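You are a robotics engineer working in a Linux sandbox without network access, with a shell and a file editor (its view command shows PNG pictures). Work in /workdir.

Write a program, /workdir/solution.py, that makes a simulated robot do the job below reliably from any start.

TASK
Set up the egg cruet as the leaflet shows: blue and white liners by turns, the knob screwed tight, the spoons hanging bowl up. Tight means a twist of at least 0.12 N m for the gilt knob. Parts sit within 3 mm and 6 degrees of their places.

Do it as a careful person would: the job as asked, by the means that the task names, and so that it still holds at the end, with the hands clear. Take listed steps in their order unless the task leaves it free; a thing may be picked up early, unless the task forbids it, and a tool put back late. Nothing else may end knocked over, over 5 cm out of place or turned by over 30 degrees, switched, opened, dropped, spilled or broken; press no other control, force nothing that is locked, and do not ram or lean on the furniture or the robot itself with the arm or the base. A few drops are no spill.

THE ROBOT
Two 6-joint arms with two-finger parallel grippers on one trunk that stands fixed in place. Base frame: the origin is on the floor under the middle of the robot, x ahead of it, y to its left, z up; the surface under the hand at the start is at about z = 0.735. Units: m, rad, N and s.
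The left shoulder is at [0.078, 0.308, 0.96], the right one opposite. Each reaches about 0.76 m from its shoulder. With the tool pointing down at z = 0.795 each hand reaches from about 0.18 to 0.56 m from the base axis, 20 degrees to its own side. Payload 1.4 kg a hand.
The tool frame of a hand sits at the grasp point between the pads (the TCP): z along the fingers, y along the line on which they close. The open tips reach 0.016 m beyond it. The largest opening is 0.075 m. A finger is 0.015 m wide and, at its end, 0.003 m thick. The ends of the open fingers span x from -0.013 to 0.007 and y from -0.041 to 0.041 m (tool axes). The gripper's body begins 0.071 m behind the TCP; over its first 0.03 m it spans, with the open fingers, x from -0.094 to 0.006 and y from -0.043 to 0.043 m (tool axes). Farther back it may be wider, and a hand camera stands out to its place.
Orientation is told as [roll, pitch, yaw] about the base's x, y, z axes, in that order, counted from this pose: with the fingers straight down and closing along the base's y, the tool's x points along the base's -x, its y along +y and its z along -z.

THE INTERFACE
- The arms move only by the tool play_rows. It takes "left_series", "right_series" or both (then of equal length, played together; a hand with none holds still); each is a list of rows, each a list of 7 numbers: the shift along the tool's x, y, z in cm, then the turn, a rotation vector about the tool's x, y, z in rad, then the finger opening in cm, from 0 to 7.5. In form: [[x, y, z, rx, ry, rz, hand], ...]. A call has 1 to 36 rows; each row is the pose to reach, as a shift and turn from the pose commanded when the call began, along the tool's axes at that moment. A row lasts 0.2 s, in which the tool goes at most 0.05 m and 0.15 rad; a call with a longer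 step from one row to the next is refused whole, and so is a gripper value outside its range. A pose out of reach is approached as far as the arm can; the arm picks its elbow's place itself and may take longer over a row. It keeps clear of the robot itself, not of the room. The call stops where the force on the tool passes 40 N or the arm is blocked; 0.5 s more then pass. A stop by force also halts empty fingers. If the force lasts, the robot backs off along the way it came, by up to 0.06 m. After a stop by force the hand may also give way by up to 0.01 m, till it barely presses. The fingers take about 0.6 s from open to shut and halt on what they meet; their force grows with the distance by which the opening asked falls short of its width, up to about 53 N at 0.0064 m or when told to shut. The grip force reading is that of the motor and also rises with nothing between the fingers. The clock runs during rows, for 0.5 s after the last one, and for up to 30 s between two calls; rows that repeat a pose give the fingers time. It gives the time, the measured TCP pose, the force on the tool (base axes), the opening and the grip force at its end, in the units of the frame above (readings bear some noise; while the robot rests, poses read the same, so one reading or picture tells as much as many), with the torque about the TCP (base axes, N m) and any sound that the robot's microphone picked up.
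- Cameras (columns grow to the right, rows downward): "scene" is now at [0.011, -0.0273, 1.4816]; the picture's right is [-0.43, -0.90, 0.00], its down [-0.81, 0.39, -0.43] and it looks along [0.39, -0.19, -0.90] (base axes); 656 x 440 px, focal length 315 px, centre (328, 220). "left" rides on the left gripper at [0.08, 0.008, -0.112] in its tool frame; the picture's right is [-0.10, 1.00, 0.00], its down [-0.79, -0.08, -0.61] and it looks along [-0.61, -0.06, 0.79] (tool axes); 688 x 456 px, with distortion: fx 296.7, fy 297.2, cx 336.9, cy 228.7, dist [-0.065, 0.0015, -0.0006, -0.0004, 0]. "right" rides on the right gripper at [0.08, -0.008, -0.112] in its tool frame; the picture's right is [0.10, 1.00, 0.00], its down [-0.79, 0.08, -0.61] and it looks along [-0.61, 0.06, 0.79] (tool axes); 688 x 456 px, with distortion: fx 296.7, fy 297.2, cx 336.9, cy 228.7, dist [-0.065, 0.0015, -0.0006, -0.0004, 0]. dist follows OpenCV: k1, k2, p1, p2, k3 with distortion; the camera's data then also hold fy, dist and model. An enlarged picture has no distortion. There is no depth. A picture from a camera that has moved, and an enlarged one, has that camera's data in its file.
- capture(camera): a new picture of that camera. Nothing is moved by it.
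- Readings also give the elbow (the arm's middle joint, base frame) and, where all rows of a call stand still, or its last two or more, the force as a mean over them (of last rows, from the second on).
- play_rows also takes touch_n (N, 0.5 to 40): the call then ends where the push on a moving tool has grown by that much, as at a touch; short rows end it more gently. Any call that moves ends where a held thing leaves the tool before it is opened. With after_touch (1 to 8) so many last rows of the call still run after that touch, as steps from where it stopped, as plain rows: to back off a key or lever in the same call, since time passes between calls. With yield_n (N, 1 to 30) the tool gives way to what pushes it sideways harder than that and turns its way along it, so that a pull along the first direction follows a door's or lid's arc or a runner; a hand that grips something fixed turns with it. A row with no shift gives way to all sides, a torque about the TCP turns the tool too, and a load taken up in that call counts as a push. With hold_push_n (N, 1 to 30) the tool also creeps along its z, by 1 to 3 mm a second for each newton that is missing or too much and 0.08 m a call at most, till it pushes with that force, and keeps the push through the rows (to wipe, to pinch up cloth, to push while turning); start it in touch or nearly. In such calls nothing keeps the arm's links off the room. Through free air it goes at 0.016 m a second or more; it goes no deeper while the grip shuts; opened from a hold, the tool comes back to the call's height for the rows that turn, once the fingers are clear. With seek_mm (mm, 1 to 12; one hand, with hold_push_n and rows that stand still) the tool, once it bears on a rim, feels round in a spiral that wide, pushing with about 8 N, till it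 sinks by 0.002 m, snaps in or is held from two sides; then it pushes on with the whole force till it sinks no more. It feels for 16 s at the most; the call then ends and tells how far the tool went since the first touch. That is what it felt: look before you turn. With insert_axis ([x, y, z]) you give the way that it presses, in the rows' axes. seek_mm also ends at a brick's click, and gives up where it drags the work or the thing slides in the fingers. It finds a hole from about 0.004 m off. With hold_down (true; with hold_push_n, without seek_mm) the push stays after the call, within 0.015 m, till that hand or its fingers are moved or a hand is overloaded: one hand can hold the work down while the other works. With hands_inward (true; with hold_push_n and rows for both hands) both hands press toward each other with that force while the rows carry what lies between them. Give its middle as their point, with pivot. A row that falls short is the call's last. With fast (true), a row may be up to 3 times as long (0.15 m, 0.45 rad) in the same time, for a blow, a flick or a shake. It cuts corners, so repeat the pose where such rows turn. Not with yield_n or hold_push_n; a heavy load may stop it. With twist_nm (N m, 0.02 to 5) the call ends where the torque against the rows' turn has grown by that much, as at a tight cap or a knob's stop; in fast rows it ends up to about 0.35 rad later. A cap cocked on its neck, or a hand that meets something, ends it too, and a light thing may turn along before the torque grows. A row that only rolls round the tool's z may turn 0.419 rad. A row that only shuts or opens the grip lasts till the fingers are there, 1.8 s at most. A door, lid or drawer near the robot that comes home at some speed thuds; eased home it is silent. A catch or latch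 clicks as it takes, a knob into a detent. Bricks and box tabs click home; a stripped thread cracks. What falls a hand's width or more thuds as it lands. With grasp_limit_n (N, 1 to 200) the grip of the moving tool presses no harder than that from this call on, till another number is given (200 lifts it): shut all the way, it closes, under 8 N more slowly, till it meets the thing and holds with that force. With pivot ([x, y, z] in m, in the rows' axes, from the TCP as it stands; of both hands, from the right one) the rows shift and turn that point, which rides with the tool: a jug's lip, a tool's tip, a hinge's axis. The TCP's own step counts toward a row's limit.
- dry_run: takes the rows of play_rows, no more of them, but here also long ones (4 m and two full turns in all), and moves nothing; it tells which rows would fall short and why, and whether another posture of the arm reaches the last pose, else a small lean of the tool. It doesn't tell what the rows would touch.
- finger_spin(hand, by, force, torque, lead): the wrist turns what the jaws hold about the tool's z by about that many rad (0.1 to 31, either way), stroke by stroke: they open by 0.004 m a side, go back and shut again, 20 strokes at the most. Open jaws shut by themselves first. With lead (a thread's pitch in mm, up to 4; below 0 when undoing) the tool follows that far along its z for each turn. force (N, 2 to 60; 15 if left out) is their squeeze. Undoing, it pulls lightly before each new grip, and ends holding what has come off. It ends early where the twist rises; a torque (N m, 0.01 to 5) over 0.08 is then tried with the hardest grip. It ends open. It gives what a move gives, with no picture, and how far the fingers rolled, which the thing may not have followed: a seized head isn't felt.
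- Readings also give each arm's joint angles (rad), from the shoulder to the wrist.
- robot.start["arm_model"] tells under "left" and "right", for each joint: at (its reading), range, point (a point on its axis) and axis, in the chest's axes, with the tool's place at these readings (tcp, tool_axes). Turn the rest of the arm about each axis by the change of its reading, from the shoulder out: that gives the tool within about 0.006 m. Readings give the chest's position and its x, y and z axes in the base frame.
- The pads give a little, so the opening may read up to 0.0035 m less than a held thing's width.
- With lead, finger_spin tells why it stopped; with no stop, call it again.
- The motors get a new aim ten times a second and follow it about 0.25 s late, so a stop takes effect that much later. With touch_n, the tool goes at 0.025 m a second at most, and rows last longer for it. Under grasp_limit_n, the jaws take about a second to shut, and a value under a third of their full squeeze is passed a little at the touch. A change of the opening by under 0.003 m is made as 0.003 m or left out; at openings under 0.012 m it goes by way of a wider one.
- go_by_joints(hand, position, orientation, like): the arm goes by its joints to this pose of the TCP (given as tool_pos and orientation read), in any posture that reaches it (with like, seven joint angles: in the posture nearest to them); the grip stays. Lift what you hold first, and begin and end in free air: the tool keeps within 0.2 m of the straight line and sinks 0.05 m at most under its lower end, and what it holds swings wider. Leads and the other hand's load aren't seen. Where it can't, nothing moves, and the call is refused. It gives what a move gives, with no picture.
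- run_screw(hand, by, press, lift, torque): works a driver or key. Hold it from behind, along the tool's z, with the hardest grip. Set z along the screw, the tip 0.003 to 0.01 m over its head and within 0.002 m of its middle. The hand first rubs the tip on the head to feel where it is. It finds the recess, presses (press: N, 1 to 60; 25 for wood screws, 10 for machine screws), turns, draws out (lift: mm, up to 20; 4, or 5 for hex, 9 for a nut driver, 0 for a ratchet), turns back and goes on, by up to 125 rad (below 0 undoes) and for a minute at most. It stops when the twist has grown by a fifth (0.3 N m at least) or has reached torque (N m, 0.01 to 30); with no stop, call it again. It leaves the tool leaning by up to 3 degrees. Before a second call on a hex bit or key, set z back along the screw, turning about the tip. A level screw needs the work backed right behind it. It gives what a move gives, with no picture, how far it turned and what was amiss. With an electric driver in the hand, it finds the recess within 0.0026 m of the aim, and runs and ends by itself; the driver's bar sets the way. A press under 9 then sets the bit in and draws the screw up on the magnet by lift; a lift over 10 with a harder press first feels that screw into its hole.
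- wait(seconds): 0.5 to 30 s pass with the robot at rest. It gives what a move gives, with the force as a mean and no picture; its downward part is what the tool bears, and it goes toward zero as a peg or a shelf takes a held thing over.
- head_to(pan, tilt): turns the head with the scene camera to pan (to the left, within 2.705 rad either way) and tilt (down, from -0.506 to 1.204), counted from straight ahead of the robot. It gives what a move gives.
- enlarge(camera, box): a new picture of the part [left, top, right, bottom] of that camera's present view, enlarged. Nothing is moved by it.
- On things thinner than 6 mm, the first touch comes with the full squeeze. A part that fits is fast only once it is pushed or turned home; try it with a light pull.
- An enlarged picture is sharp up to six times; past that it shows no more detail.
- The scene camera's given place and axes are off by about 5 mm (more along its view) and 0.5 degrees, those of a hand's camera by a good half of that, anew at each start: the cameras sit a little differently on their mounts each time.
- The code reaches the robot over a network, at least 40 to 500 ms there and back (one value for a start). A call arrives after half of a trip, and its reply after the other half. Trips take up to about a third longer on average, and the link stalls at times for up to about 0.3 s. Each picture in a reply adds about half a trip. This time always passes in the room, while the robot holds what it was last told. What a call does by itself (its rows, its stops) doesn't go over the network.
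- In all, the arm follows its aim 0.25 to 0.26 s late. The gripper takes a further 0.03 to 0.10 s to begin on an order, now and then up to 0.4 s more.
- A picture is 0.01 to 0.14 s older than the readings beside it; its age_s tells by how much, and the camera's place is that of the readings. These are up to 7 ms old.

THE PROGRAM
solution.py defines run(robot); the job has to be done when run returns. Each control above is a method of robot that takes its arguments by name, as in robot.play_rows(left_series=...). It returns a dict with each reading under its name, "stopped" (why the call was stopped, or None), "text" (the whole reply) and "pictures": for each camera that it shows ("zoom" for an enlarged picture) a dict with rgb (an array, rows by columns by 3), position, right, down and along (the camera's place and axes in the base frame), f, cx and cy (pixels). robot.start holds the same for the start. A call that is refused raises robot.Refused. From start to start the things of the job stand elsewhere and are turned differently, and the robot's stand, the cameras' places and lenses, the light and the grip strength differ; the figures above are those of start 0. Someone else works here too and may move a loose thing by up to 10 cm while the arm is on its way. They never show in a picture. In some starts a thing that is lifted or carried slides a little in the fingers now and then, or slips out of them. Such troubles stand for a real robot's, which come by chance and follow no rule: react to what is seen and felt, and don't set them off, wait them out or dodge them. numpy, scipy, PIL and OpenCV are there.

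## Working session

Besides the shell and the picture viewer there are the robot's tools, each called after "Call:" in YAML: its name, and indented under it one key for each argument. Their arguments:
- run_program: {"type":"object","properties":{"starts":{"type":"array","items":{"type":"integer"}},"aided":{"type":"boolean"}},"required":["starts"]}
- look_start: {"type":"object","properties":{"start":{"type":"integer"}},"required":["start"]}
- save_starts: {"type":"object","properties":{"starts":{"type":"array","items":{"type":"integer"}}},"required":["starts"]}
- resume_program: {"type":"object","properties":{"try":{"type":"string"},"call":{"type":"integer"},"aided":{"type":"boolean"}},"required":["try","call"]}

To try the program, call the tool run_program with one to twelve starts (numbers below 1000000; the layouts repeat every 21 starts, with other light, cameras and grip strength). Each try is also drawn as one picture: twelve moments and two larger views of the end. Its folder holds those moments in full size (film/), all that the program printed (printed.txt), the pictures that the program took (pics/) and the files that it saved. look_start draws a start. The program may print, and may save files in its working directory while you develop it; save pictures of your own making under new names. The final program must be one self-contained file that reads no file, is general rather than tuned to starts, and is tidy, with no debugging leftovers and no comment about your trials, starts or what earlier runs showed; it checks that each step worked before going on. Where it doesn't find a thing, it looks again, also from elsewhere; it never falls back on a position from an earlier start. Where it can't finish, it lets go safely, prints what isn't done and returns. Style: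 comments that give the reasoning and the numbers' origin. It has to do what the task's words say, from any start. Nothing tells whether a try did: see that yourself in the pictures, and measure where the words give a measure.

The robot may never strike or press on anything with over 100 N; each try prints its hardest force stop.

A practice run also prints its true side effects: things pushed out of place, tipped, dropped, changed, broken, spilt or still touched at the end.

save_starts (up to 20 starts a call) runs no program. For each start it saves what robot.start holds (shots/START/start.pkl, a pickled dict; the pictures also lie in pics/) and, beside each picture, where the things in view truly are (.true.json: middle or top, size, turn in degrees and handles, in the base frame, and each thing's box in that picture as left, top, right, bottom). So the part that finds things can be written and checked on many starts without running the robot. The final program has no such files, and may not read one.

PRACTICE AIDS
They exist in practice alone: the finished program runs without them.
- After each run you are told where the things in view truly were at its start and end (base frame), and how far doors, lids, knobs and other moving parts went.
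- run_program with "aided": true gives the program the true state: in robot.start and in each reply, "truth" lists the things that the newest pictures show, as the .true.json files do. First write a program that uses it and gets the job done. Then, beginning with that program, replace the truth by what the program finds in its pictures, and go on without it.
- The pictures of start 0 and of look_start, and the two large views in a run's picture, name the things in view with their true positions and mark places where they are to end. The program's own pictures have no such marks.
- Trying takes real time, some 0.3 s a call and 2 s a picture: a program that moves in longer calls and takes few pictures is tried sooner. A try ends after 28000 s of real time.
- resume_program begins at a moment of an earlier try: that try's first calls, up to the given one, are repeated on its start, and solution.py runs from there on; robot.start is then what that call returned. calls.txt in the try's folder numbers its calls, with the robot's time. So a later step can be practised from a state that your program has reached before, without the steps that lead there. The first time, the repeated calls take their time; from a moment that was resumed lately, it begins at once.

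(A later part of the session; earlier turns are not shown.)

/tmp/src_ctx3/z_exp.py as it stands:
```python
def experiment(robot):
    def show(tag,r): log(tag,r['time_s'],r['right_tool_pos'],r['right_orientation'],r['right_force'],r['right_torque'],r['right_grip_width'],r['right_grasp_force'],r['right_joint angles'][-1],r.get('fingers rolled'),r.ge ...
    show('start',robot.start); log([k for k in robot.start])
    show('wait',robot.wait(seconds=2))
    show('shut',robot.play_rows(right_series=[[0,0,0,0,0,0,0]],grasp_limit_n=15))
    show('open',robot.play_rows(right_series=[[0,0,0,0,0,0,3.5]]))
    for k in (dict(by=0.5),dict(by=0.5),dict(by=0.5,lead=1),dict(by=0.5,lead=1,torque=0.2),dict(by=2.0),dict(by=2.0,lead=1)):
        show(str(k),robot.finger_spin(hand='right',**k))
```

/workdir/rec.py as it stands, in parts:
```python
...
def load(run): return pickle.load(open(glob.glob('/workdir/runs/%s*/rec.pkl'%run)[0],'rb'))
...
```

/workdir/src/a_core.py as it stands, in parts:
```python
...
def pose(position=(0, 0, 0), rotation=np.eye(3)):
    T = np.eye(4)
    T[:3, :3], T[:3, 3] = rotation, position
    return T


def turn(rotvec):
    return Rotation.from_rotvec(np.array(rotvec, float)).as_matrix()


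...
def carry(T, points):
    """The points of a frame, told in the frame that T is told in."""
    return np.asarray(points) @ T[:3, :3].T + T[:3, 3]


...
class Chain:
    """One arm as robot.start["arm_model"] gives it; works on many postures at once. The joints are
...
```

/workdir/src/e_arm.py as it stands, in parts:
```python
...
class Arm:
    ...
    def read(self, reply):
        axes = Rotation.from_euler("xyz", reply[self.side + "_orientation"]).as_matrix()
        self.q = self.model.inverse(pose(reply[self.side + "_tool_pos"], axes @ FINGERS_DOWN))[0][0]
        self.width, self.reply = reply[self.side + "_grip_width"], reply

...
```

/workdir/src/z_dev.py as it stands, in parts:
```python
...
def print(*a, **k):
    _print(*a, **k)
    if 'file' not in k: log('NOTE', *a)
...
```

```bash
cd /workdir; tail -n +231 src/g_job.py; cat src/z_dev.py src/z_exp.py
```

```text
        it along the line of sight. Gives the tool's pose with the part seated."""
        for gap in (10 * MM, 6 * MM):
            target = self.sight_seat(arm, helper, goal)
            target = shifted(target, aside * unit((target - arm.tool @ arm.mount)[:3, 3] * [1, 1, 0]))
            tool = target @ inv(arm.load.pose)
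            if np.linalg.norm(difference(tool, arm.tool)[3:]) > 12 * DEG:
                raise Trouble(f"the {arm.load.shape.name} has turned in the fingers")
            arm.sink(shifted(tool, (place.entry + gap) * UP), 0.003)
        for gap in (5 * MM, 4 * MM):  # the joints' friction leaves a miss that they can read
            if flat((arm.tool @ arm.load.pose - target)[:3, 3]) > 0.8 * MM:
                arm.sink(shifted(tool, (place.entry + gap) * UP), 0.003)
        return tool

    def insert(self, arm, helper, place, goal, aside):
        """One try to bring the part home, and 1.5 mm beyond so that it bears. A spoon first goes in by
        10 mm only, and the cameras make sure that its stem is in the hole. At the end it is led to
        where the hole belongs, which draws the ring back if that has turned."""
        tool, depth = self.line_up(arm, helper, place, goal, aside), min(place.entry, 20 * MM)
        if arm.load.shape is SPOON:
            if arm.lower(shifted(tool, (place.entry - 10 * MM) * UP)) > 6 * MM:
                return False
            target = self.sight_seat(arm, helper, goal)
            if flat(carry(inv(arm.tool @ arm.load.pose) @ target, mouth(SPOON))) > 4 * MM:
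                return False
            tool = target @ inv(arm.load.pose)
        home = arm.lower(shifted(tool, -1.5 * MM * UP)) - 1.5 * MM < max(0.5 * depth, 4 * MM)
        if home and arm.load.shape is SPOON and abs(self.scene.play) > 2 * DEG:
            back = self.scene.stand.pose @ place.seat.place - self.scene.pose_on(place.seat)
            arm.sink(shifted(tool, 1.3 * back[:3, 3]), 0.002)
        return home

    def seat(self, arm, places):
        """Sets the held part on one of the seats and sees that it sits. The knob and the spoons fit too
        closely for one camera, and any part that has missed its seat gets the second one too."""
        shape, (place, goal) = arm.load.shape, self.best_goal(arm, places)
        if place is None:
            raise Trouble(f"the {shape.name} is held so that it can't be brought to its place")
        above, self.scene.last_seat = shifted(goal, (place.entry + 0.018) * UP), place.seat
        arm.travel(above @ inv(arm.load.pose), self.planner.terrain())
        helper = None
        for k, aside in enumerate(np.array([0, 0, 2.5, -2.5]) * MM):  # pictures tell distance worst
            if not helper and (k or shape in (KNOB, SPOON)):
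                helper = self.call_helper(arm)
            if self.insert(arm, helper, place, goal, aside):
                break
            arm.rise((above - arm.tool @ arm.load.pose)[2, 3])
        else:
            raise Trouble(f"the {shape.name} does not go onto its seat")
        self.let_go(arm)
        view, drift = self.look_at_stand(arm, shape, goal)
        if shape is SPOON:
            self.scene.turn_ring(inv(drift) @ self.sight_ring(arm, drift, shape.at(drift @ goal)))
        match = locate_seated(view, shape, drift @ aligned(self.scene.pose_on(place.seat), goal),
                              self.hiding(arm, drift))
        if match.score < 0.3 or not self.scene.enter(place.seat, inv(drift) @ match.pose):
            raise Trouble(f"the {shape.name} does not sit as it should")

    def put_down(self, arm, places=()):
        """Sets the held part on the mat, where the next survey finds it. If it can't be laid flat, it
        is set down as slanted as the hand allows."""
        place, goal = self.best_goal(arm, places)
        for tilt in np.array([90, 70, 50, 30]) * DEG:
            if place is None:
                place, goal = self.best_goal(arm, self.planner.spare_places(arm.load.shape, tilt))
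        if place is None:
            raise Trouble(f"the {arm.load.shape.name} can't be put down anywhere")
        arm.travel(shifted(goal @ inv(arm.load.pose), 0.025 * UP), self.planner.terrain())
        with suppress(Trouble):  # if it can't be made out, the mat is still felt
            view = arm.look(carry(arm.tool @ arm.load.pose, arm.load.shape.cloud[::20]), 0.015)
            self.sight_load(arm, (view, arm.solids))
        arm.lower(shifted(goal @ inv(arm.load.pose), -3 * MM * UP))
        self.let_go(arm)

    def let_go(self, arm):
        arm.load = None
        arm.jaws(max(arm.width + JAW_PLAY, arm.opening))
        arm.rise(HOVER)

    def move_a_part(self, seats):
        """A part that a trouble has left in a hand gets one more try, and is then taken anew."""
        for arm in self.arms:
            if arm.load:
                seats = [seat for seat in seats if seat.shape is arm.load.shape]
                return self.seat(arm, self.planner.places(seats)) if self.troubles < 2 else self.put_down(arm)
        plan = self.planner.next_move(seats, 0.3 * max(self.troubles - 1, 0))
        self.take(plan)
        (self.seat if plan.place.seat else self.put_down)(plan.arm, [plan.place])

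    # ------------------------------------------------------------ screwing

    def grip_knob(self, arm, knob, grip):
        """Looks how high the knob is now and takes hold of it, so lightly that the pads slip at little
        over 0.1 N m. Gives its pose as the hand sees it."""
        view, drift = self.look_at_stand(arm, KNOB, knob.pose)
        match = locate_on_post(view, drift @ knob.pose, self.hiding(arm, drift, knob))
        if match.score > LIKELY:
            knob.pose = shifted(knob.pose, (inv(drift) @ match.pose - knob.pose)[2, 3] * UP)
        if arm.lower(drift @ knob.pose @ grip) > 6 * MM:
            raise Trouble("the fingers met something on their way down to the knob")
        arm.jaws(0, grasp_limit_n=12)
        if arm.width < 0.7 * KNOB_WIDTH:
            self.scene.things.remove(knob)
            raise Trouble("the knob is not on the post")
        return drift @ knob.pose

    def draw_tight(self, arm, axis, grip):
        """Turns on in steps of 7 degrees; the grip limits the twist by slipping, and gets firmer only
        while that is too small. 0.12 N m are asked for. The joints' friction adds up to 0.07 to the
        reading and now and then more, so two readings in a row have to show enough."""
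        squeeze, enough = 22, 0
        for k in range(6):
            arm.jaws(0, grasp_limit_n=squeeze)
            arm.swing(axis, grip, -7 * DEG * (k + np.array([0.5, 1])))
            twist = self.robot.wait(seconds=1)[arm.side + "_torque"][2]
            enough = enough + 1 if twist > 0.19 else 0
            if enough == 2:
                return True
            squeeze += 5 * (0.08 < twist < 0.24)
        return False

    def tighten(self):
        """Runs the knob down its six turns (6 mm) of thread, stroke by stroke, and draws it tight where
        the twist rises. Higher up such a rise is the wrist's friction or a crossed thread."""
        knob = self.scene.seated(KNOB)[0]
        arm, grip, sweep = self.planner.stroke(knob)
        arm.opening = KNOB_WIDTH + JAW_PLAY
        arm.travel(shifted(knob.pose @ grip, HOVER * UP), self.planner.terrain())
        met, turned, depths = False, 0.0, []
        while turned < 9 * 2 * np.pi and not self.tight:
            axis = self.grip_knob(arm, knob, grip)
            depths.append((self.scene.pose_on(knob.seat) - knob.pose)[2, 3])
            if np.median(depths[-3:]) > 3 * MM and (met or turned > 7 * 2 * np.pi):
                met, self.tight = False, self.draw_tight(arm, axis, grip)
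            else:
                met = bool(arm.swing(axis, grip, np.linspace(0, -sweep, 30), twist_nm=0.1))
            angle = wrap(yaw_of(inv(axis) @ arm.tool @ inv(grip)) + np.pi / 2) - np.pi / 2
            turned += max(-angle, 1.0)
            arm.jaws(KNOB_WIDTH + JAW_PLAY)
            if not self.tight:
                arm.swing(axis, grip, np.linspace(angle, 0, 30))
        arm.rise(HOVER)
        if not self.tight:
            raise Trouble("the knob does not get tight")

    # ------------------------------------------------------------ the whole

    def park(self, arm):
        """Gets the hand out of the head's sight. After a trouble it first comes straight up and clear."""
        if np.linalg.norm(difference(arm.aimed, parking_pose(arm))) < 0.15:
            return
        if self.troubles and arm.load:
            points = carry(arm.tool @ arm.load.pose, arm.load.shape.cloud)
            arm.rise(self.planner.terrain().depth(points) + 0.02)
        elif self.troubles:
            self.let_go(arm)
        arm.travel(parking_pose(arm), self.planner.terrain_for(arm))

    def persist(self, action, done, limit=30):
        """Repeats the action, each time after a fresh look over the table, until it is done."""
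        lost = False
        for _ in range(limit):
            try:
                if lost:
                    lost = False
                    self.look_round()
                for arm in self.arms:
                    self.park(arm)
                if self.scene.rack:
                    self.scene.in_hand = [arm.load.shape for arm in self.arms if arm.load]
                    self.scene.survey()
                if done():
                    return
                action()
                self.troubles = 0
            except (Trouble, self.robot.Refused) as trouble:
                self.troubles, lost = self.troubles + 1, isinstance(trouble, NotFound)
                if self.troubles >= self.PATIENCE:
                    raise
                print(f"Trying again: {trouble}.")
        raise Trouble("it does not get any further")

    def fill(self, seats):
        self.persist(lambda: self.move_a_part(self.scene.open_seats(seats)),
                     lambda: not self.scene.open_seats(seats))

    def screw_on(self, seats):
        """Should the knob come off its thread, it is set on again."""
        self.persist(lambda: self.move_a_part(seats) if self.scene.open_seats(seats) else self.tighten(),
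                     lambda: self.tight)

    def prepare(self):
        self.persist(self.scene.find_fixtures, lambda: self.scene.rack)
        for arm in self.arms:
            self.persist(lambda: self.calibrate(arm), lambda: arm.seen_tcp is not None)

    def give_up(self, reason):
        """Puts down what is held, clears the hands away and tells what is left to do."""
        for arm in self.arms:
            with suppress(Trouble, self.robot.Refused):
                if arm.load:
                    self.put_down(arm)
            with suppress(Trouble, self.robot.Refused):
                self.park(arm)
        left = Counter(seat.shape.name for seat in self.scene.open_seats(SEATS))
        print(f"Not finished: {reason}.")
        print("Not in place:", ", ".join(f"{count} x {name}" for name, count in left.items()) or "nothing")
        if not self.tight:
            print("The knob is not screwed tight.")

    def run(self):
        cups, liners, ring, knob, spoons = STEPS
        try:
            self.prepare()
            for seats in (cups, liners, ring):
                self.fill(seats)
            self.screw_on(knob)
            self.fill(spoons)
        except (Trouble, self.robot.Refused) as trouble:
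            self.give_up(trouble)
        else:
            print("The cruet is set up.")


def run(robot):
    Job(robot).run()


# ================================================================ development only
import pickle, time, traceback
np.set_printoptions(precision=4, suppress=True, linewidth=170)
_LOG = open('log.txt', 'w'); _REC = []; _STATE = dict(depth=0, n=0, t0=time.time(), job=None)
def log(*a): print('[%3d %5.0f]' % (_STATE['n'], time.time() - _STATE['t0']), *a, file=_LOG, flush=True)
def ptxt(T): return '%s t%.1f y%.0f' % ((T[:3, 3] * 1000).round(1), tilt_of(T) / DEG, yaw_of(T) / DEG)
def dtxt(A, B): d = difference(A, B); return '%s %s' % ((d[:3] * 1000).round(1), (d[3:] / DEG).round(1))
def _registry():
    out = {}
    for name in ('STAND', 'CUP', 'BLUE_LINER', 'RING', 'KNOB', 'KNOB_HEAD', 'SPOON', 'RACK', 'LEAFLET', 'DECK'):
        for i, (s, _) in enumerate(globals()[name].pieces): out.setdefault(id(s), (name, i))
    for i, (s, _) in enumerate(hand_shape(0).pieces): out[id(s)] = ('hand', i)
    return out
_REG = _registry()
_view_init = View.__init__
def _vi(self, picture, camera): _view_init(self, picture, camera); self.picture = picture
View.__init__ = _vi
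_locate = locate
def locate(view, shape, guesses, window, spread, others=(), tries=3):
    m = _locate(view, shape, guesses, window, spread, others, tries)
    if view.size[0] < 700 and 'along' in view.picture:
        hand = view.camera[2, 3] < 1.3
        if not hasattr(view, 'jpg'): view.jpg = cv2.imencode('.jpg', view.picture['rgb'], [1, 97, cv2.IMWRITE_JPEG_SAMPLING_FACTOR, cv2.IMWRITE_JPEG_SAMPLING_FACTOR_444])[1]
        _REC.append(dict(n=_STATE['n'], jpg=view.jpg, lens={k: view.picture[k] for k in ('f', 'cx', 'cy')}, camera=view.camera.copy(), name=shape.name, hand=hand,
                         pieces=[(_REG.get(id(s)), T) for s, T in shape.pieces], guesses=np.array(guesses), window=window, spread=spread, tries=tries,
                         others=[(_REG.get(id(s)), T) for s, T in others], pose=m.pose, score=m.score, tag=_STATE.get('tag')))
        if hand: log('  #%d %s %.2f' % (len(_REC) - 1, shape.name, m.score), dtxt(m.pose, guesses[len(guesses) // 2]))
    return m
def _wrap(cls, name, after=None, before=None):
    f = getattr(cls, name)
    def g(self, *a, **k):
        if before: before(self, *a, **k)
        r = f(self, *a, **k)
        if after: after(self, r, *a, **k)
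        return r
    setattr(cls, name, g)
def _moved(tag):
    return lambda s, r, goal, *a, **k: log(' ', tag, s.side[0], 'err', dtxt(s.tool, goal), 'F', s.reply[s.side + '_force'], 'w %.1f' % (s.width * 1000), s.reply['stopped'] or '')
_wrap(Arm, 'sink', _moved('sink')); _wrap(Arm, 'rise', lambda s, r, h, *a: _moved('rise')(s, r, s.aimed)); _wrap(Arm, 'travel', _moved('travel'))
_LAG = []
_wrap(Arm, 'play', lambda s, r, *a, **k: _LAG.append((_STATE['n'], s.side, s.aim, s.lead, s.q, r, s.reply[s.side + '_force'], s.load is not None)))
_wrap(Arm, 'jaws', lambda s, r, *a, **k: log('  jaws', 'w %.1f' % (s.width * 1000), 'f', s.reply[s.side + '_grasp_force'], 'F', s.reply[s.side + '_force']))
_wrap(Job, 'calibrate', lambda s, r, arm: log('CAL', arm.side, (arm.errors[:6] / DEG).round(1), (arm.errors[6:9] * 1000).round(1), (arm.errors[12:15] * 1000).round(1)))
def _plan(s, p, *a, **k):
    _STATE['tag'] = 'take'
    log('TAKE', p.thing.shape.name, p.arm.side, 'cost %.2f' % p.cost, ptxt(p.thing.pose), 'turn %.0f' % (yaw_of(p.grip @ pose(rotation=FINGERS_DOWN)) / DEG),
        'pitch %.0f' % (np.arccos(-p.grip[2, 2]) / DEG), '->', ptxt(p.place.pose), 'seat' if p.place.seat else 'RELAY')
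_wrap(Job, 'take', before=_plan)
_wrap(Job, 'seat', None, lambda s, *a: _STATE.update(tag='seat'))
_wrap(Job, 'put_down', None, lambda s, *a: log('NOTE put down'))
_wrap(Arm, 'lower', lambda s, r, *a, **k: log('LEFT %.1f' % (r * 1000)))
def _load_before(s, arm, *a): _STATE['held'] = arm.tool @ arm.load.pose
_wrap(Job, 'sight_load', lambda s, r, arm, *a: log('  HELD', dtxt(arm.tool @ arm.load.pose, _STATE['held']), 'firm %.2f' % _STATE['firm']), _load_before)
def _lined(s, tool, arm, helper, place, goal, aside): log('  LINED', dtxt(arm.tool @ arm.load.pose, tool @ arm.load.pose), 'target', dtxt(tool @ arm.load.pose, goal))
_wrap(Job, 'line_up', _lined)
_wrap(Job, 'insert', lambda s, r, *a: r or log('NOTE missed'))
def _entered(s, r, seat, T):
    ref = s.pose_on(seat) @ pose(mouth(seat.shape)); log('ENTER' if _STATE['tag'] != 'screw' else '  knob', seat.shape.name, 'ok' if r else 'OFF', dtxt(inv(ref) @ T @ pose(mouth(seat.shape)), np.eye(4)), 'firm %.2f' % _STATE['firm'], 'play %.1f' % (s.play / DEG))
_wrap(Scene, 'enter', _entered)
_wrap(Scene, 'turn_ring', lambda s, r, T: log('  play %.1f' % (s.play / DEG)))
_wrap(Arm, 'swing', lambda s, r, axis, grip, angles, **k: log('  swing %.0f' % (yaw_of(inv(axis) @ s.tool @ inv(grip)) / DEG), 'F', s.reply[s.side + '_force'], 'T', s.reply[s.side + '_torque'], (r or '')[:18]))
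_wrap(Planner, 'stroke', lambda s, r, *a: (_STATE.update(tag='screw'), log('STROKE', r[0].side, 'pitch %.0f sweep %.0f' % (np.arccos(-r[1][2, 2]) / DEG, r[2] / DEG))))
_wrap(Job, 'grip_knob', lambda s, r, arm, knob, grip: log('  knob z %.1f' % (1000 * (knob.pose[2, 3] - s.scene.stand.pose[2, 3]))))
_wrap(Job, 'tighten', lambda s, r: log('NOTE tight z %.1f' % (1000 * (s.scene.seated(KNOB)[0].pose[2, 3] - s.scene.stand.pose[2, 3]))))
_across = fit_across
def fit_across(first, second, shape, T, spread):
    m = _across(first, second, shape, T, spread); v = second[0]
    _REC.append(dict(n=_STATE['n'], jpg=cv2.imencode('.jpg', v.picture['rgb'], [1, 97, cv2.IMWRITE_JPEG_SAMPLING_FACTOR, cv2.IMWRITE_JPEG_SAMPLING_FACTOR_444])[1], lens={k: v.picture[k] for k in ('f', 'cx', 'cy')}, camera=v.camera.copy(), name=shape.name, hand=True,
                     pieces=[(_REG.get(id(s)), P) for s, P in shape.pieces], guesses=np.array([T]), others=[(_REG.get(id(s)), P) for s, P in second[1]], pose=m.pose, score=m.score, tag='across', spread=spread))
    log('  #%d ACROSS %.2f' % (len(_REC) - 1, m.score), dtxt(m.pose, T)); return m
_wrap(Job, 'call_helper', lambda s, r, arm: log('  HELPER', r and 'across %.2f far %.2f' % (abs(unit((r.tool @ r.mount - arm.tool @ arm.load.pose)[:3, 3]) @ arm.tool[:3, 1]), np.linalg.norm((r.tool @ r.mount - arm.tool @ arm.load.pose)[:3, 3]))) or r or log('NOTE no helper'))
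_fit = fit
def fit(sights, shape, T, reach, expected, spread):
    m = _fit(sights, shape, T, reach, expected, spread)
    if reach == 2 * MM: _STATE['firm'] = m.score
    return m
_print = print
def print(*a, **k):
    _print(*a, **k)
    if 'file' not in k: log('NOTE', *a)
def _surveyed(s, r):
    log('  stand', ptxt(s.stand.pose)); old = _STATE.get('known', []); _STATE['known'] = list(s.things)
    log('SURVEY missing', {k.name: v for k, v in s.missing().items()}, 'new', '; '.join(t.shape.name + ptxt(t.pose) for t in s.loose(*KIT) if t not in old and (old or t.shape is KNOB or tilt_of(t.pose) > 0.1)))
_wrap(Scene, 'survey', _surveyed)
class _Robot:
    def __init__(s, r): s.r = r; s.start = r.start; s.Refused = r.Refused
    def __getattr__(s, name):
        def f(**k):
            r = getattr(s.r, name)(**k); _STATE['n'] += name != 'dry_run'; _STATE['reply'] = r
            if name == 'wait': log('NOTE wait', r['left_torque'][2], r['right_torque'][2])
            if r.get('truth'): _STATE['truth'] = r['truth']
            extra = [l for l in r['text'].split('\n') if any(w in l.lower() for w in ('sound', 'heard', 'short', 'slip', 'left the', 'touch', 'stop', 'sank', 'felt'))]
            if extra: log('   TEXT', name, extra)
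            return r
        return f
_run = run
def run(robot):
    try: (globals().get('experiment') or _run)(_Robot(robot))
    except Exception: log(traceback.format_exc()); print(traceback.format_exc()[-300:])
    finally: log('END'); pickle.dump(_REC, open('rec.pkl', 'wb')); pickle.dump(_LAG, open('lag.pkl', 'wb'))
def experiment(robot):
    job = Job(robot)
    job.prepare(); job.fill(STEPS[2]); job.screw_on(STEPS[3]); job.fill(STEPS[4])
```

```bash
cd /workdir; ls runs | tail -8; ls runs/024_start4; grep -n "TEXT" runs/024_start4/log.txt | grep -i -E "reach|other arm" | cut -c1-420 | head -12; cat seg.sh; cat brief.py
```

```text
023_start12
023_start14
023_start3
023_start4
024_start12
024_start14
024_start3
024_start4
calls.txt
film
film.png
lag.pkl
log.txt
pics
printed.txt
rec.pkl
solution.py
349:[288   484]    TEXT play_rows ['left hand out of reach, approached as far as the arm can: row 15 (row 15: the arm would meet the other arm; short by 0.032 m and 0.052 rad)']
375:[301   501]    TEXT play_rows ['right hand out of reach, approached as far as the arm can: row 2 (row 2: the arm would meet the other arm; short by 0.004 m and 0.0 rad)']
390:[308   510]    TEXT play_rows ['right hand out of reach, approached as far as the arm can: row 9 (row 9: the arm would meet the other arm; short by 0.003 m and 0.0 rad)']
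402:[314   517]    TEXT play_rows ['right hand out of reach, approached as far as the arm can: row 3 (row 3: the arm would meet the other arm; short by 0.005 m and 0.017 rad)']
404:[315   518]    TEXT play_rows ['right hand out of reach, approached as far as the arm can: row 5 (row 5: the arm would meet the other arm; short by 0.004 m and 0.0 rad)']
407:[316   518]    TEXT play_rows ['right hand out of reach, approached as far as the arm can: row 2 (row 2: the arm would meet the other arm; short by 0.004 m and 0.0 rad)']
422:[323   528]    TEXT play_rows ['right hand out of reach, approached as far as the arm can: row 17 (row 17: the arm would meet the other arm; short by 0.004 m and 0.0 rad)']
434:[329   535]    TEXT play_rows ['right hand out of reach, approached as far as the arm can: row 3 (row 3: the arm would meet the other arm; short by 0.007 m and 0.0 rad)']
436:[330   536]    TEXT play_rows ['right hand out of reach, approached as far as the arm can: row 6 (row 6: the arm would meet the other arm; short by 0.004 m and 0.0 rad)']
438:[331   536]    TEXT play_rows ['right hand out of reach, approached as far as the arm can: row 3 (row 3: the arm would meet the other arm; short by 0.006 m and 0.0 rad)']
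441:[332   537]    TEXT play_rows ['right hand out of reach, approached as far as the arm can: row 2 (row 2: the arm would meet the other arm; short by 0.004 m and 0.0 rad)']
445:[333   538]    TEXT play_rows ['right hand out of reach, approached as far as the arm can: row 8 (row 8: joint 4 at its end (1 is at the shoulder); short by 0.01 m and 0.0 rad)']
#!/bin/bash
# seg.sh RUN from to : the log between two call numbers
awk -v a=$2 -v b=$3 '{n=substr($0,2,3)+0} n>=a && n<=b' runs/$1*/log.txt | grep -v "TEXT play_rows .\"stopped in row . (.* hand): the force on the tool changed" | sed -E 's/stopped in row ([0-9]+) .*: the force on the tool changed.*/TOUCH row \1/; s/^\[ *([0-9]+) +[0-9]+\] +/\1 /; s/ +/ /g' | cut -c1-170
import sys,glob,re
# one line per part from the run logs
for d in sorted(glob.glob('/workdir/runs/%s*'%sys.argv[1])):
    print('==',d.split('/')[-1]); cur=''
    for l in open(d+'/log.txt'):
        m=re.match(r'\[ *(\d+) +(\d+)\] +(.*)',l)
        if not m:
            if 'Error' in l or 'Trouble:' in l: print(cur); cur=''; print('  ',l.strip()[:200])
            continue
        n,t,x=m.groups()
        if x.startswith('TAKE'):
            if cur: print(cur)
            w=re.match(r'TAKE (.*) (left|right) cost (\S+) .* turn (\S+) pitch (\S+)',x); cur='%s %s %s c%s p%s%s%s'%(n,w[1],w[2][0],w[3],w[5],' t'+w[4] if w[1]=='spoon' else '',' RELAY' if 'RELAY' in x else '')
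        elif x.startswith('#') and cur and '-s' in sys.argv: cur+=' '+re.match(r'#\d+ \D*(\S+)',x)[1][1:]
        elif x.startswith('LEFT'): cur+=' L'+x.split()[1]
        elif x.startswith('ENTER'): cur+=' '+re.sub(' +',' ',re.search('(ok|OFF).*',x)[0])
        elif x.startswith('TEXT'): cur+=' !'+('t' if 'as much as was asked' in x and 'ound' not in x else x[5:150])
        elif x.startswith('SURVEY') and not re.match(r'SURVEY missing \{\} new *$',x): print(cur); cur=''; print('  ',n,x[:200])
        elif x.startswith('NOTE'): cur+=' |'+x[5:160]
        elif x.startswith('END'): print(cur); print('  END',n,'calls',t,'s')
```

```bash
cd /workdir; grep -h "TEXT" runs/0*/log.txt | grep -i -E "reach|other arm|short" | sed 's/.*TEXT//' | sed -E 's/[0-9]+(\.[0-9]+)?/N/g' | cut -c1-300 | sort | uniq -c | sort -rn | head -20
```

```text
     14  play_rows ['right hand out of reach, approached as far as the arm can: row N (row N: the arm would meet the other arm; short by N m and N rad)']
      8  play_rows ['left hand out of reach, approached as far as the arm can: row N (row N: the arm would meet the other arm; short by N m and N rad)']
      8  play_rows ['left hand out of reach, approached as far as the arm can: row N (row N: joint N at its end (N is at the shoulder); short by N m and N rad)']
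      3  play_rows ['right hand out of reach, approached as far as the arm can: row N (row N: joint N at its end (N is at the shoulder); short by N m and N rad)']
      1  dry_run ["right hand would fall short: row N, N, N, N, N, N, N, N (row N: the arm would meet the robot's body; short by N m and N rad; no clear posture reaches the last pose from here)"]
      1  dry_run ["right hand would fall short: row N, N, N, N, N, N (row N: the arm would meet the robot's body; short by N m and N rad; no clear posture reaches the last pose from here)"]
```

```bash
cd /workdir; grep -n "TEXT" runs/0*/log.txt | grep -i -E "reach|other arm" | sed -E 's/play_rows .*approached as far as the arm can//' | cut -c1-200; ./seg.sh 024_start4 280 303; python - <<'E'
import pickle
s=pickle.load(open('shots/0/start.pkl','rb'))
print(s['arm_model']['left']); print([k for k in s])
E
```

```text
runs/010_start4/log.txt:1:[  0     0]    TEXT dry_run ["right hand would fall short: row 6, 7, 8, 9, 10, 11, 12, 13 (row 6: the arm would meet the robot's body; short by 0.015 m and 0.0 rad; no clear 
runs/010_start4/log.txt:3:[  0     0]    TEXT dry_run ["right hand would fall short: row 5, 6, 7, 8, 9, 10 (row 5: the arm would meet the robot's body; short by 0.005 m and 0.0 rad; no clear posture r
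runs/024_start3/log.txt:678:[501   838]    TEXT : row 3 (row 3: the arm would meet the other arm; short by 0.004 m and 0.0 rad)']
runs/024_start3/log.txt:682:[502   839]    TEXT : row 8 (row 8: joint 4 at its end (1 is at the shoulder); short by 0.009 m and 0.0 rad)']
runs/024_start3/log.txt:721:[523   875]    TEXT : row 2 (row 2: the arm would meet the other arm; short by 0.004 m and 0.0 rad)']
runs/024_start3/log.txt:725:[524   877]    TEXT : row 8 (row 8: joint 4 at its end (1 is at the shoulder); short by 0.01 m and 0.0 rad)']
runs/024_start3/log.txt:791:[559   936]    TEXT : row 3 (row 3: the arm would meet the other arm; short by 0.003 m and 0.0 rad)']
runs/024_start3/log.txt:795:[560   937]    TEXT : row 9 (row 9: joint 4 at its end (1 is at the shoulder); short by 0.009 m and 0.0 rad)']
runs/024_start3/log.txt:986:[678  1145]    TEXT : row 4 (row 4: the arm would meet the other arm; short by 0.006 m and 0.0 rad)']
runs/024_start3/log.txt:1014:[692  1169]    TEXT : row 5 (row 5: the arm would meet the other arm; short by 0.006 m and 0.0 rad)']
runs/024_start3/log.txt:1043:[707  1198]    TEXT : row 3 (row 3: the arm would meet the other arm; short by 0.004 m and 0.0 rad)']
runs/024_start3/log.txt:1047:[708  1199]    TEXT : row 10 (row 10: joint 4 at its end (1 is at the shoulder); short by 0.009 m and 0.0 rad)']
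runs/024_start3/log.txt:1072:[721  1224]    TEXT : row 4 (row 4: the arm would meet the other arm; short by 0.007 m and 0.0 rad)']
runs/024_start3/log.txt:1078:[723  1227]    TEXT : row 1 (row 1: joint 4 at its end (1 is at the shoulder); short by 0.004 m and 0.0 rad)']
runs/024_start4/log.txt:349:[288   484]    TEXT : row 15 (row 15: the arm would meet the other arm; short by 0.032 m and 0.052 rad)']
runs/024_start4/log.txt:375:[301   501]    TEXT : row 2 (row 2: the arm would meet the other arm; short by 0.004 m and 0.0 rad)']
runs/024_start4/log.txt:390:[308   510]    TEXT : row 9 (row 9: the arm would meet the other arm; short by 0.003 m and 0.0 rad)']
runs/024_start4/log.txt:402:[314   517]    TEXT : row 3 (row 3: the arm would meet the other arm; short by 0.005 m and 0.017 rad)']
runs/024_start4/log.txt:404:[315   518]    TEXT : row 5 (row 5: the arm would meet the other arm; short by 0.004 m and 0.0 rad)']
runs/024_start4/log.txt:407:[316   518]    TEXT : row 2 (row 2: the arm would meet the other arm; short by 0.004 m and 0.0 rad)']
runs/024_start4/log.txt:422:[323   528]    TEXT : row 17 (row 17: the arm would meet the other arm; short by 0.004 m and 0.0 rad)']
runs/024_start4/log.txt:434:[329   535]    TEXT : row 3 (row 3: the arm would meet the other arm; short by 0.007 m and 0.0 rad)']
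runs/024_start4/log.txt:436:[330   536]    TEXT : row 6 (row 6: the arm would meet the other arm; short by 0.004 m and 0.0 rad)']
runs/024_start4/log.txt:438:[331   536]    TEXT : row 3 (row 3: the arm would meet the other arm; short by 0.006 m and 0.0 rad)']
runs/024_start4/log.txt:441:[332   537]    TEXT : row 2 (row 2: the arm would meet the other arm; short by 0.004 m and 0.0 rad)']
runs/024_start4/log.txt:445:[333   538]    TEXT : row 8 (row 8: joint 4 at its end (1 is at the shoulder); short by 0.01 m and 0.0 rad)']
runs/024_start4/log.txt:457:[339   546]    TEXT : row 19 (row 19: the arm would meet the other arm; short by 0.004 m and 0.0 rad)']
runs/024_start4/log.txt:469:[345   554]    TEXT : row 3 (row 3: the arm would meet the other arm; short by 0.004 m and 0.0 rad)']
runs/024_start4/log.txt:471:[346   555]    TEXT : row 4 (row 4: the arm would meet the other arm; short by 0.005 m and 0.0 rad)']
runs/024_start4/log.txt:475:[348   556]    TEXT : row 2 (row 2: the arm would meet the other arm; short by 0.005 m and 0.0 rad)']
runs/024_start4/log.txt:479:[349   558]    TEXT : row 10 (row 10: joint 4 at its end (1 is at the shoulder); short by 0.009 m and 0.0 rad)']
runs/024_start4/log.txt:485:[353   565]    TEXT : row 3 (row 3: joint 4 at its end (1 is at the shoulder); short by 0.009 m and 0.0 rad)']
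runs/024_start4/log.txt:554:[399   641]    TEXT : row 7 (row 7: joint 4 at its end (1 is at the shoulder); short by 0.019 m and 0.035 rad)']
runs/024_start4/log.txt:563:[404   650]    TEXT : row 1 (row 1: joint 4 at its end (1 is at the shoulder); short by 0.005 m and 0.0 rad)']
runs/024_start4/log.txt:564:[405   650]    TEXT : row 1 (row 1: joint 4 at its end (1 is at the shoulder); short by 0.007 m and 0.0 rad)']
280 travel r err [-1.8 0.2 -1.5] [0. 0.4 0.1] F [2.3, 0.3, 0.2] w 36.4 
281 #142 rack 0.68 [-0.3 -1.9 3.2] [-0.3 -0.6 0.2]
281 #143 spoon 0.63 [-0.1 1.6 -1.6] [-0.2 0.2 0.1]
282 sink r err [ 1.8 -1.2 1.4] [-0.2 -0.1 0.3] F [-3.3, -1.5, -0.3] w 36.4 
283 sink r err [-0. -0.2 -1.6] [-0.1 0.1 -0.2] F [3.3, 0.6, 0.0] w 36.4 
283 LEFT -1.6
284 jaws w 4.4 f 24.5 F [-0.1, -0.1, -0.4]
285 rise r err [-0.8 -1.6 -0.9] [-0.1 -0. -0. ] F [0.5, 0.7, 0.1] w 4.4 
286 travel r err [ 0.3 -1.8 -0.3] [-0.2 0.3 -0.2] F [2.8, 0.5, 1.9] w 4.4 
288 TEXT play_rows ['left hand out of reach, approached as far as the arm can: row 15 (row 15: the arm would meet the other arm; short by 0.032 m and 0.052 rad)']
288 travel l err [47.5 39.7 22.4] [2.7 1.8 5. ] F [-0.6, 2.0, -1.2] w 75.1 
288 HELPER across 0.78 far 0.33
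289 #144 stand 0.81 [-1.8 -0.2 0.7] [ 0. 0.4 -0.3]
290 #145 ring 0.74 [ 0.1 -0. 0.1] [-0.1 0.1 -0. ]
290 #146 ring 0.74 [0. 0. 0.] [-0. 0. 0.]
291 #147 stand 0.78 [-2.2 5.6 -1.6] [ 0.5 0.6 -0.1]
292 #148 ring 0.75 [-0.3 0.2 0.2] [0.1 0.2 0.1]
292 #149 ring 0.74 [ 0.6 -0.3 -0.5] [-0.1 -0.1 -0. ]
293 #150 spoon 0.80 [-0.4 -1.8 -0. ] [-1.8 0.3 -0.9]
293 #151 ACROSS 0.41 [-0.1 2.4 -1.4] [ 0.1 -0. -0.1]
293 HELD [-0.5 0.8 -1. ] [-0.9 0.3 -0.6] firm 0.78
293 play 0.6
294 sink r err [ 1. -0.6 1.7] [-0.1 -0.2 0. ] F [1.7, 0.4, 0.2] w 4.4 
295 #152 stand 0.80 [-1.7 -0.2 0.3] [ 0.1 0.4 -0.4]
296 #153 ring 0.74 [ 0. -0.2 0.3] [-0. 0.1 0.1]
296 #154 ring 0.74 [ 0. -0. 0.] [-0. 0. -0.]
297 #155 stand 0.77 [-2. 5.6 -1.7] [ 0.5 0.5 -0.1]
298 #156 ring 0.74 [-0.2 0.2 0.3] [0.2 0.2 0.1]
298 #157 ring 0.75 [ 0.5 -0.2 -0.4] [-0. -0.1 -0. ]
299 #158 spoon 0.79 [-0.6 13.4 -4.9] [ 4.2 0.5 -0.4]
299 #159 ACROSS 0.40 [-0.1 1.6 -0.2] [0.9 0.1 0.2]
299 HELD [-0.1 0.2 0.1] [ 0.4 0.1 -0.2] firm 0.75
299 play 0.6
300 sink r err [-0.1 -0.6 -1.8] [ 0.1 -0.1 -0.1] F [2.3, 1.1, 0.7] w 4.4 
300 LINED [-0. -0.3 76.2] [ 0.1 -0.1 -0.1] target [-1.5 -0.6 0.2] [ 0.1 0.4 -0.4]
301 TEXT play_rows ['right hand out of reach, approached as far as the arm can: row 2 (row 2: the arm would meet the other arm; short by 0.004 m and 0.0 rad)']
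301 sink r err [-0.1 -0.6 14.2] [ 0.1 -0.1 -0.1] F [1.3, -0.1, -0.7] w 4.4 
301 LEFT 14.2
301 NOTE missed
302 rise r err [-1.3 -2.5 19.5] [-0. -0.5 0.1] F [-2.2, -0.3, -0.4] w 4.4 
303 #160 stand 0.82 [-2.7 -0.6 0.5] [-0. 0.5 -0.4]
{'at': [-0.43249, 0.09442, 0.0, 1.79856, 1.24198, 1.58197, -0.4304], 'range': [[-2.58309, 3.01942], [-1.53589, 2.05949], [0.0, 0.0], [0.03491, 3.05433], [-1.53589, 1.53589], [0.03491, 3.10669], [-2.05949, 2.05949]], 'point': [[0.06, 0.3, -0.0409], [0.0782, 0.3084, 0.0], [0.0782, 0.3084, 0.0], [0.1008, 0.3188, 0.2628], [0.329, 0.4242, 0.2421], [0.3653, 0.441, 0.1684], [0.3295, 0.4249, 0.1329]], 'axis': [[0.0, 0.0, -1.0], [-0.4192, 0.9079, 0.0], [0.0, 0.0, 0.0], [-0.4192, 0.9079, 0.0], [-0.4192, 0.9079, 0.0], [0.9079, 0.4192, 0.0066], [-0.0013, -0.0129, 0.9999]], 'slides': [False, False, False, False, False, False, False], 'tcp': [0.2857, 0.4265, 0.0018], 'tool_axes': [[-1.0, -0.0023, -0.0014], [-0.0023, 0.9999, 0.0129], [0.0013, 0.0129, -0.9999]]}
['stopped', 'text', 'time_s', 'left_tool_pos', 'left_orientation', 'left_force', 'left_torque', 'left_grip_width', 'left_grasp_force', 'left_joint angles', 'left_elbow', 'right_tool_pos', 'right_orientation', 'right_force', 'right_torque', 'right_grip_width', 'right_grasp_force', 'right_joint angles', 'right_elbow', 'chest position', 'chest axes', 'head pan, tilt', 'pictures', 'arm_model']
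```

```bash
cd /workdir; cat dev.py | head -40; cat > t19.py <<'E'
import pickle,glob,re,numpy as np
exec(open('src/a_core.py').read())
np.set_printoptions(precision=3,suppress=True,linewidth=170)
def joints(ch,q):
    T=np.eye(4); out=[]
    for axis,point,angle in zip(ch.axes,ch.points,q-ch.zero):
        out.append(carry(T,point))
        J=pose(rotation=turn(angle*axis)); J[:3,3]=point-J[:3,:3]@point; T=T@J
    T=T@ch.tool
    return np.array(out),T
def skeleton(ch,q):
    P,T=joints(ch,q)
    seg={'upper':(P[1],P[2]),'fore':(P[2],P[3]),'w1':(P[3],carry(T,[-.044,0,-.21])),'motor':(carry(T,[-.044,0,-.21]),carry(T,[-.044,0,-.08])),'fing':(carry(T,[-.02,0,-.07]),T[:3,3]),'cam':(carry(T,[0,0,-.125]),carry(T,[.09,0,-.125]))}
    return {k:np.linspace(a,b,25) for k,(a,b) in seg.items()}
for S in (3,4,12,14):
    st=pickle.load(open('shots/%d/start.pkl'%S,'rb')); ch={s:Chain(st,s) for s in ('left','right')}
    run='runs/024_start%d/'%S
    ev={int(m[1]) for m in re.finditer(r'\[ *(\d+) +\d+\].*meet the other',open(run+'log.txt').read())}
    cur={}
    for n,side,aim,lead,q,r,F,load in pickle.load(open(run+'lag.pkl','rb')):
        cur[side]=q
        if len(cur)<2: continue
        A,B=skeleton(ch['left'],cur['left']),skeleton(ch['right'],cur['right'])
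        d=sorted((np.linalg.norm(a[:,None]-b,axis=2).min(),i,j) for i,a in A.items() for j,b in B.items())
        if n in ev or d[0][0]<0.15: print(S,n,side,'MEET' if n in ev else '    ',' '.join('%.3f %s-%s'%x for x in d[:4]))
E
python t19.py | awk 'NR<90'
```

```text
import glob,pickle,json,time,sys
for f in sorted(glob.glob('/workdir/src/[a-x]_*.py')): exec(compile(open(f).read(),f,'exec'))
from vis import grid,loadpic
np.set_printoptions(precision=4,suppress=True,linewidth=170)
def draw(view,items,im=None,k=1,col=(255,0,0),others=()):
    if im is None:
        im=np.clip(view.layers[...,:3],0,255).astype(np.uint8)
        if k!=1: im=cv2.resize(im,None,fx=k,fy=k,interpolation=cv2.INTER_CUBIC)
        im=np.ascontiguousarray(im)
    for shape,T in items:
        P,N,t=view.outline(shape,T,others)
        for p in (view.pixels(carry(T,P))+0.5)*k-0.5: cv2.circle(im,(int(round(p[0]*16)),int(round(p[1]*16))),12,col,-1,cv2.LINE_AA,4)
    return im
def crop(view,im,P,half,k=1,out=300):
    p=(view.pixels(P)+0.5)*k; h=int(half*view.pixels_per_metre(P)*k)
    return cv2.resize(cv2.getRectSubPix(im,(2*h,2*h),(float(p[0]),float(p[1]))),(out,out),interpolation=cv2.INTER_AREA if 2*h>out else cv2.INTER_CUBIC)
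def ptxt(T): return '%s tilt %.1f yaw %.1f'%((T[:3,3]*1000).round(1),tilt_of(T)/DEG,yaw_of(T)/DEG)
3 139 left      0.123 fing-fing 0.137 motor-cam 0.147 fing-cam 0.148 fing-motor
3 146 left      0.129 fing-fing 0.134 fing-cam 0.141 motor-cam 0.142 fing-motor
3 175 right      0.125 fing-fing 0.134 motor-fing 0.161 motor-motor 0.162 cam-fing
3 181 left      0.127 fing-fing 0.135 motor-fing 0.165 cam-fing 0.166 motor-motor
3 187 left      0.126 fing-fing 0.133 motor-fing 0.165 cam-fing 0.167 motor-motor
3 188 left      0.129 fing-fing 0.133 motor-fing 0.166 cam-fing 0.171 motor-motor
3 190 left      0.123 fing-fing 0.142 motor-fing 0.159 motor-motor 0.167 cam-fing
3 328 right      0.124 fing-fing 0.143 fing-motor 0.145 motor-motor 0.153 cam-motor
3 334 left      0.128 fing-fing 0.147 motor-motor 0.147 fing-motor 0.156 motor-fing
3 340 left      0.127 fing-fing 0.146 motor-motor 0.147 fing-motor 0.153 motor-fing
3 341 left      0.125 fing-fing 0.144 motor-motor 0.146 motor-fing 0.148 fing-motor
3 347 left      0.123 fing-fing 0.124 motor-fing 0.137 cam-fing 0.142 motor-motor
3 349 left      0.122 fing-fing 0.130 motor-fing 0.141 motor-motor 0.148 cam-fing
3 365 right      0.124 fing-fing 0.139 motor-fing 0.157 motor-motor 0.168 fing-motor
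3 371 left      0.128 fing-fing 0.141 motor-fing 0.161 motor-motor 0.172 fing-motor
3 377 left      0.131 fing-fing 0.140 motor-fing 0.166 motor-motor 0.177 fing-motor
3 378 left      0.130 fing-fing 0.138 motor-fing 0.164 motor-motor 0.176 fing-motor
3 379 left      0.131 fing-fing 0.140 motor-fing 0.165 motor-motor 0.177 fing-motor
3 380 left      0.130 fing-fing 0.134 motor-fing 0.166 motor-motor 0.173 cam-fing
3 386 left      0.124 motor-fing 0.135 fing-fing 0.154 cam-fing 0.177 motor-motor
3 388 left      0.122 motor-fing 0.129 fing-fing 0.156 cam-fing 0.169 motor-motor
3 404 right      0.137 motor-fing 0.146 fing-fing 0.166 cam-fing 0.180 motor-motor
3 410 left      0.143 motor-fing 0.153 fing-fing 0.173 cam-fing 0.188 motor-motor
3 416 left      0.143 motor-fing 0.154 fing-fing 0.173 cam-fing 0.189 motor-motor
3 417 left      0.144 motor-fing 0.156 fing-fing 0.170 cam-fing 0.188 w1-fing
3 423 left      0.148 motor-fing 0.160 w1-fing 0.164 fore-fing 0.175 cam-fing
3 425 left      0.143 motor-fing 0.162 fing-fing 0.167 cam-fing 0.169 w1-fing
3 441 right      0.121 fing-fing 0.139 motor-fing 0.157 motor-motor 0.159 cam-fing
3 447 left      0.127 fing-fing 0.143 motor-fing 0.163 motor-motor 0.164 cam-fing
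3 453 left      0.125 fing-fing 0.137 motor-fing 0.157 cam-fing 0.161 motor-motor
3 454 left      0.125 fing-fing 0.139 motor-fing 0.158 cam-fing 0.161 motor-motor
3 455 left      0.126 fing-fing 0.138 motor-fing 0.157 cam-fing 0.162 motor-motor
3 456 left      0.125 fing-fing 0.132 motor-fing 0.150 cam-fing 0.160 motor-motor
3 462 left      0.122 motor-fing 0.128 fing-fing 0.134 cam-fing 0.163 motor-motor
3 464 left      0.122 fing-fing 0.122 motor-fing 0.138 cam-fing 0.159 motor-motor
3 480 right      0.117 fing-fing 0.144 cam-motor 0.147 fing-motor 0.148 motor-fing
3 486 left      0.119 fing-fing 0.137 cam-motor 0.143 cam-fing 0.144 motor-fing
3 492 left      0.117 fing-fing 0.136 cam-motor 0.141 cam-fing 0.142 motor-fing
3 493 left      0.120 fing-fing 0.138 cam-motor 0.142 cam-fing 0.143 motor-fing
3 494 left      0.119 fing-fing 0.137 cam-motor 0.141 cam-fing 0.142 motor-fing
3 495 left      0.117 fing-fing 0.133 cam-fing 0.134 motor-fing 0.136 cam-motor
3 501 left MEET 0.117 fing-fing 0.131 cam-fing 0.133 motor-fing 0.137 cam-motor
3 502 left      0.118 fing-fing 0.143 cam-motor 0.148 fing-motor 0.156 motor-motor
3 508 left      0.117 fing-fing 0.137 cam-motor 0.143 cam-fing 0.144 motor-fing
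3 514 left      0.118 fing-fing 0.137 cam-motor 0.142 cam-fing 0.144 motor-fing
3 515 left      0.119 fing-fing 0.137 cam-motor 0.140 cam-fing 0.142 motor-fing
3 516 left      0.118 fing-fing 0.136 cam-motor 0.141 cam-fing 0.143 motor-fing
3 517 left      0.116 fing-fing 0.132 cam-fing 0.134 motor-fing 0.136 cam-motor
3 523 left MEET 0.117 fing-fing 0.132 cam-fing 0.134 motor-fing 0.136 cam-motor
3 524 left      0.119 fing-fing 0.145 cam-motor 0.149 fing-motor 0.158 motor-motor
3 530 left      0.118 fing-fing 0.137 cam-motor 0.144 cam-fing 0.146 motor-fing
3 536 left      0.118 fing-fing 0.136 cam-motor 0.140 cam-fing 0.142 motor-fing
3 537 left      0.118 fing-fing 0.136 cam-motor 0.140 cam-fing 0.142 motor-fing
3 538 left      0.118 fing-fing 0.137 cam-motor 0.138 cam-fing 0.140 motor-fing
3 539 left      0.123 fing-fing 0.150 cam-motor 0.152 fing-motor 0.162 motor-motor
3 545 left      0.115 fing-fing 0.134 cam-motor 0.139 motor-fing 0.140 cam-fing
3 551 left      0.117 fing-fing 0.137 cam-motor 0.141 motor-fing 0.142 cam-fing
3 552 left      0.118 fing-fing 0.138 cam-motor 0.141 motor-fing 0.142 cam-fing
3 553 left      0.116 fing-fing 0.135 motor-fing 0.135 cam-fing 0.137 cam-motor
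3 559 left MEET 0.116 fing-fing 0.133 cam-fing 0.133 motor-fing 0.137 cam-motor
3 560 left      0.120 fing-fing 0.149 fing-motor 0.149 cam-motor 0.158 motor-motor
3 561 left      0.116 fing-fing 0.129 fing-motor 0.159 cam-motor 0.163 motor-motor
3 571 right      0.123 fing-fing 0.143 fing-motor 0.145 motor-motor 0.149 cam-motor
3 577 left      0.125 fing-fing 0.141 motor-fing 0.145 cam-motor 0.146 motor-motor
3 583 left      0.125 fing-fing 0.141 motor-fing 0.147 motor-motor 0.147 cam-motor
3 584 left      0.124 fing-fing 0.134 motor-fing 0.145 cam-fing 0.146 motor-motor
3 590 left      0.125 cam-fing 0.126 motor-fing 0.129 fing-fing 0.143 motor-motor
3 592 left      0.124 fing-fing 0.135 motor-fing 0.145 cam-fing 0.147 motor-motor
3 596 left      0.128 fing-fing 0.150 fing-motor 0.154 motor-motor 0.159 cam-motor
3 612 right      0.123 fing-fing 0.145 fing-motor 0.146 motor-motor 0.155 cam-motor
3 618 left      0.124 fing-fing 0.137 motor-fing 0.143 motor-motor 0.144 cam-motor
3 624 left      0.125 fing-fing 0.136 motor-fing 0.144 motor-motor 0.146 cam-motor
3 625 left      0.125 fing-fing 0.134 motor-fing 0.143 cam-fing 0.144 motor-motor
3 626 left      0.127 fing-fing 0.148 fing-motor 0.149 motor-motor 0.152 cam-motor
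3 632 left      0.124 fing-fing 0.136 motor-fing 0.143 motor-motor 0.146 cam-motor
3 638 left      0.122 fing-fing 0.133 motor-fing 0.141 motor-motor 0.144 cam-fing
3 639 left      0.122 fing-fing 0.128 motor-fing 0.138 cam-fing 0.141 motor-motor
3 645 left      0.120 motor-fing 0.123 cam-fing 0.129 fing-fing 0.140 motor-motor
3 647 left      0.123 fing-fing 0.131 motor-fing 0.140 cam-fing 0.144 motor-motor
3 663 right      0.126 fing-fing 0.142 fing-motor 0.148 cam-motor 0.149 motor-motor
3 669 left      0.119 fing-fing 0.133 cam-motor 0.136 motor-motor 0.139 fing-motor
3 675 left      0.120 fing-fing 0.133 cam-motor 0.137 motor-motor 0.140 fing-motor
3 676 left      0.121 fing-fing 0.134 cam-motor 0.138 motor-motor 0.142 fing-motor
3 677 left      0.122 fing-fing 0.136 cam-motor 0.140 motor-motor 0.143 motor-fing
3 678 left MEET 0.120 fing-fing 0.135 cam-motor 0.138 motor-motor 0.139 motor-fing
3 679 left      0.128 fing-fing 0.143 fing-motor 0.151 motor-motor 0.155 cam-motor
3 685 left      0.118 fing-fing 0.131 cam-motor 0.136 motor-motor 0.138 fing-motor
3 691 left      0.121 fing-fing 0.135 cam-motor 0.139 motor-motor 0.142 fing-motor
3 692 left MEET 0.120 fing-fing 0.135 cam-motor 0.139 motor-motor 0.140 motor-fing
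```

```bash
cd /workdir; python t19.py | grep MEET | tail -20; grep -h HELPER runs/024*/log.txt | sed 's/.*HELPER//' | sort | uniq -c | sort -rn | head -30
```

```text
3 559 left MEET 0.116 fing-fing 0.133 cam-fing 0.133 motor-fing 0.137 cam-motor
3 678 left MEET 0.120 fing-fing 0.135 cam-motor 0.138 motor-motor 0.139 motor-fing
3 692 left MEET 0.120 fing-fing 0.135 cam-motor 0.139 motor-motor 0.140 motor-fing
3 707 left MEET 0.121 fing-fing 0.133 cam-motor 0.136 motor-motor 0.139 motor-fing
3 721 left MEET 0.119 fing-fing 0.134 cam-motor 0.136 motor-motor 0.138 motor-fing
4 288 left MEET 0.152 fing-motor 0.156 fing-fing 0.165 motor-fore 0.174 motor-upper
4 301 right MEET 0.151 fing-motor 0.158 fing-fing 0.166 motor-fore 0.176 motor-upper
4 308 right MEET 0.152 fing-motor 0.157 fing-fing 0.167 motor-fore 0.176 motor-upper
4 314 right MEET 0.153 fing-motor 0.157 fing-fing 0.168 motor-fore 0.176 motor-upper
4 315 right MEET 0.152 fing-motor 0.158 fing-fing 0.167 motor-fore 0.177 motor-upper
4 316 right MEET 0.151 fing-motor 0.158 fing-fing 0.167 motor-fore 0.177 motor-upper
4 323 right MEET 0.156 fing-fing 0.156 fing-motor 0.169 motor-fore 0.176 motor-upper
4 329 right MEET 0.156 fing-fing 0.156 fing-motor 0.169 motor-fore 0.176 motor-upper
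4 330 right MEET 0.150 fing-motor 0.154 fing-fing 0.167 motor-fore 0.176 motor-upper
4 331 right MEET 0.150 fing-motor 0.153 fing-fing 0.166 motor-fore 0.175 motor-upper
4 332 right MEET 0.150 fing-motor 0.153 fing-fing 0.166 motor-fore 0.175 motor-upper
4 339 right MEET 0.158 fing-motor 0.161 fing-fing 0.169 motor-fore 0.176 motor-upper
4 345 right MEET 0.157 fing-motor 0.161 fing-fing 0.169 motor-fore 0.176 motor-upper
4 346 right MEET 0.156 fing-motor 0.161 fing-fing 0.168 motor-fore 0.176 motor-upper
4 348 right MEET 0.151 fing-motor 0.158 fing-fing 0.167 motor-fore 0.177 motor-upper
      8  across 0.90 far 0.29
      4  across 0.89 far 0.29
      3  across 0.93 far 0.28
      3  across 0.66 far 0.39
      1  across 0.93 far 0.29
      1  across 0.92 far 0.30
      1  across 0.91 far 0.34
      1  across 0.91 far 0.32
      1  across 0.90 far 0.32
      1  across 0.90 far 0.30
      1  across 0.90 far 0.28
      1  across 0.88 far 0.30
      1  across 0.87 far 0.32
      1  across 0.87 far 0.29
      1  across 0.86 far 0.29
      1  across 0.85 far 0.30
      1  across 0.79 far 0.30
      1  across 0.78 far 0.33
      1  across 0.78 far 0.29
      1  across 0.73 far 0.35
      1  across 0.70 far 0.35
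```

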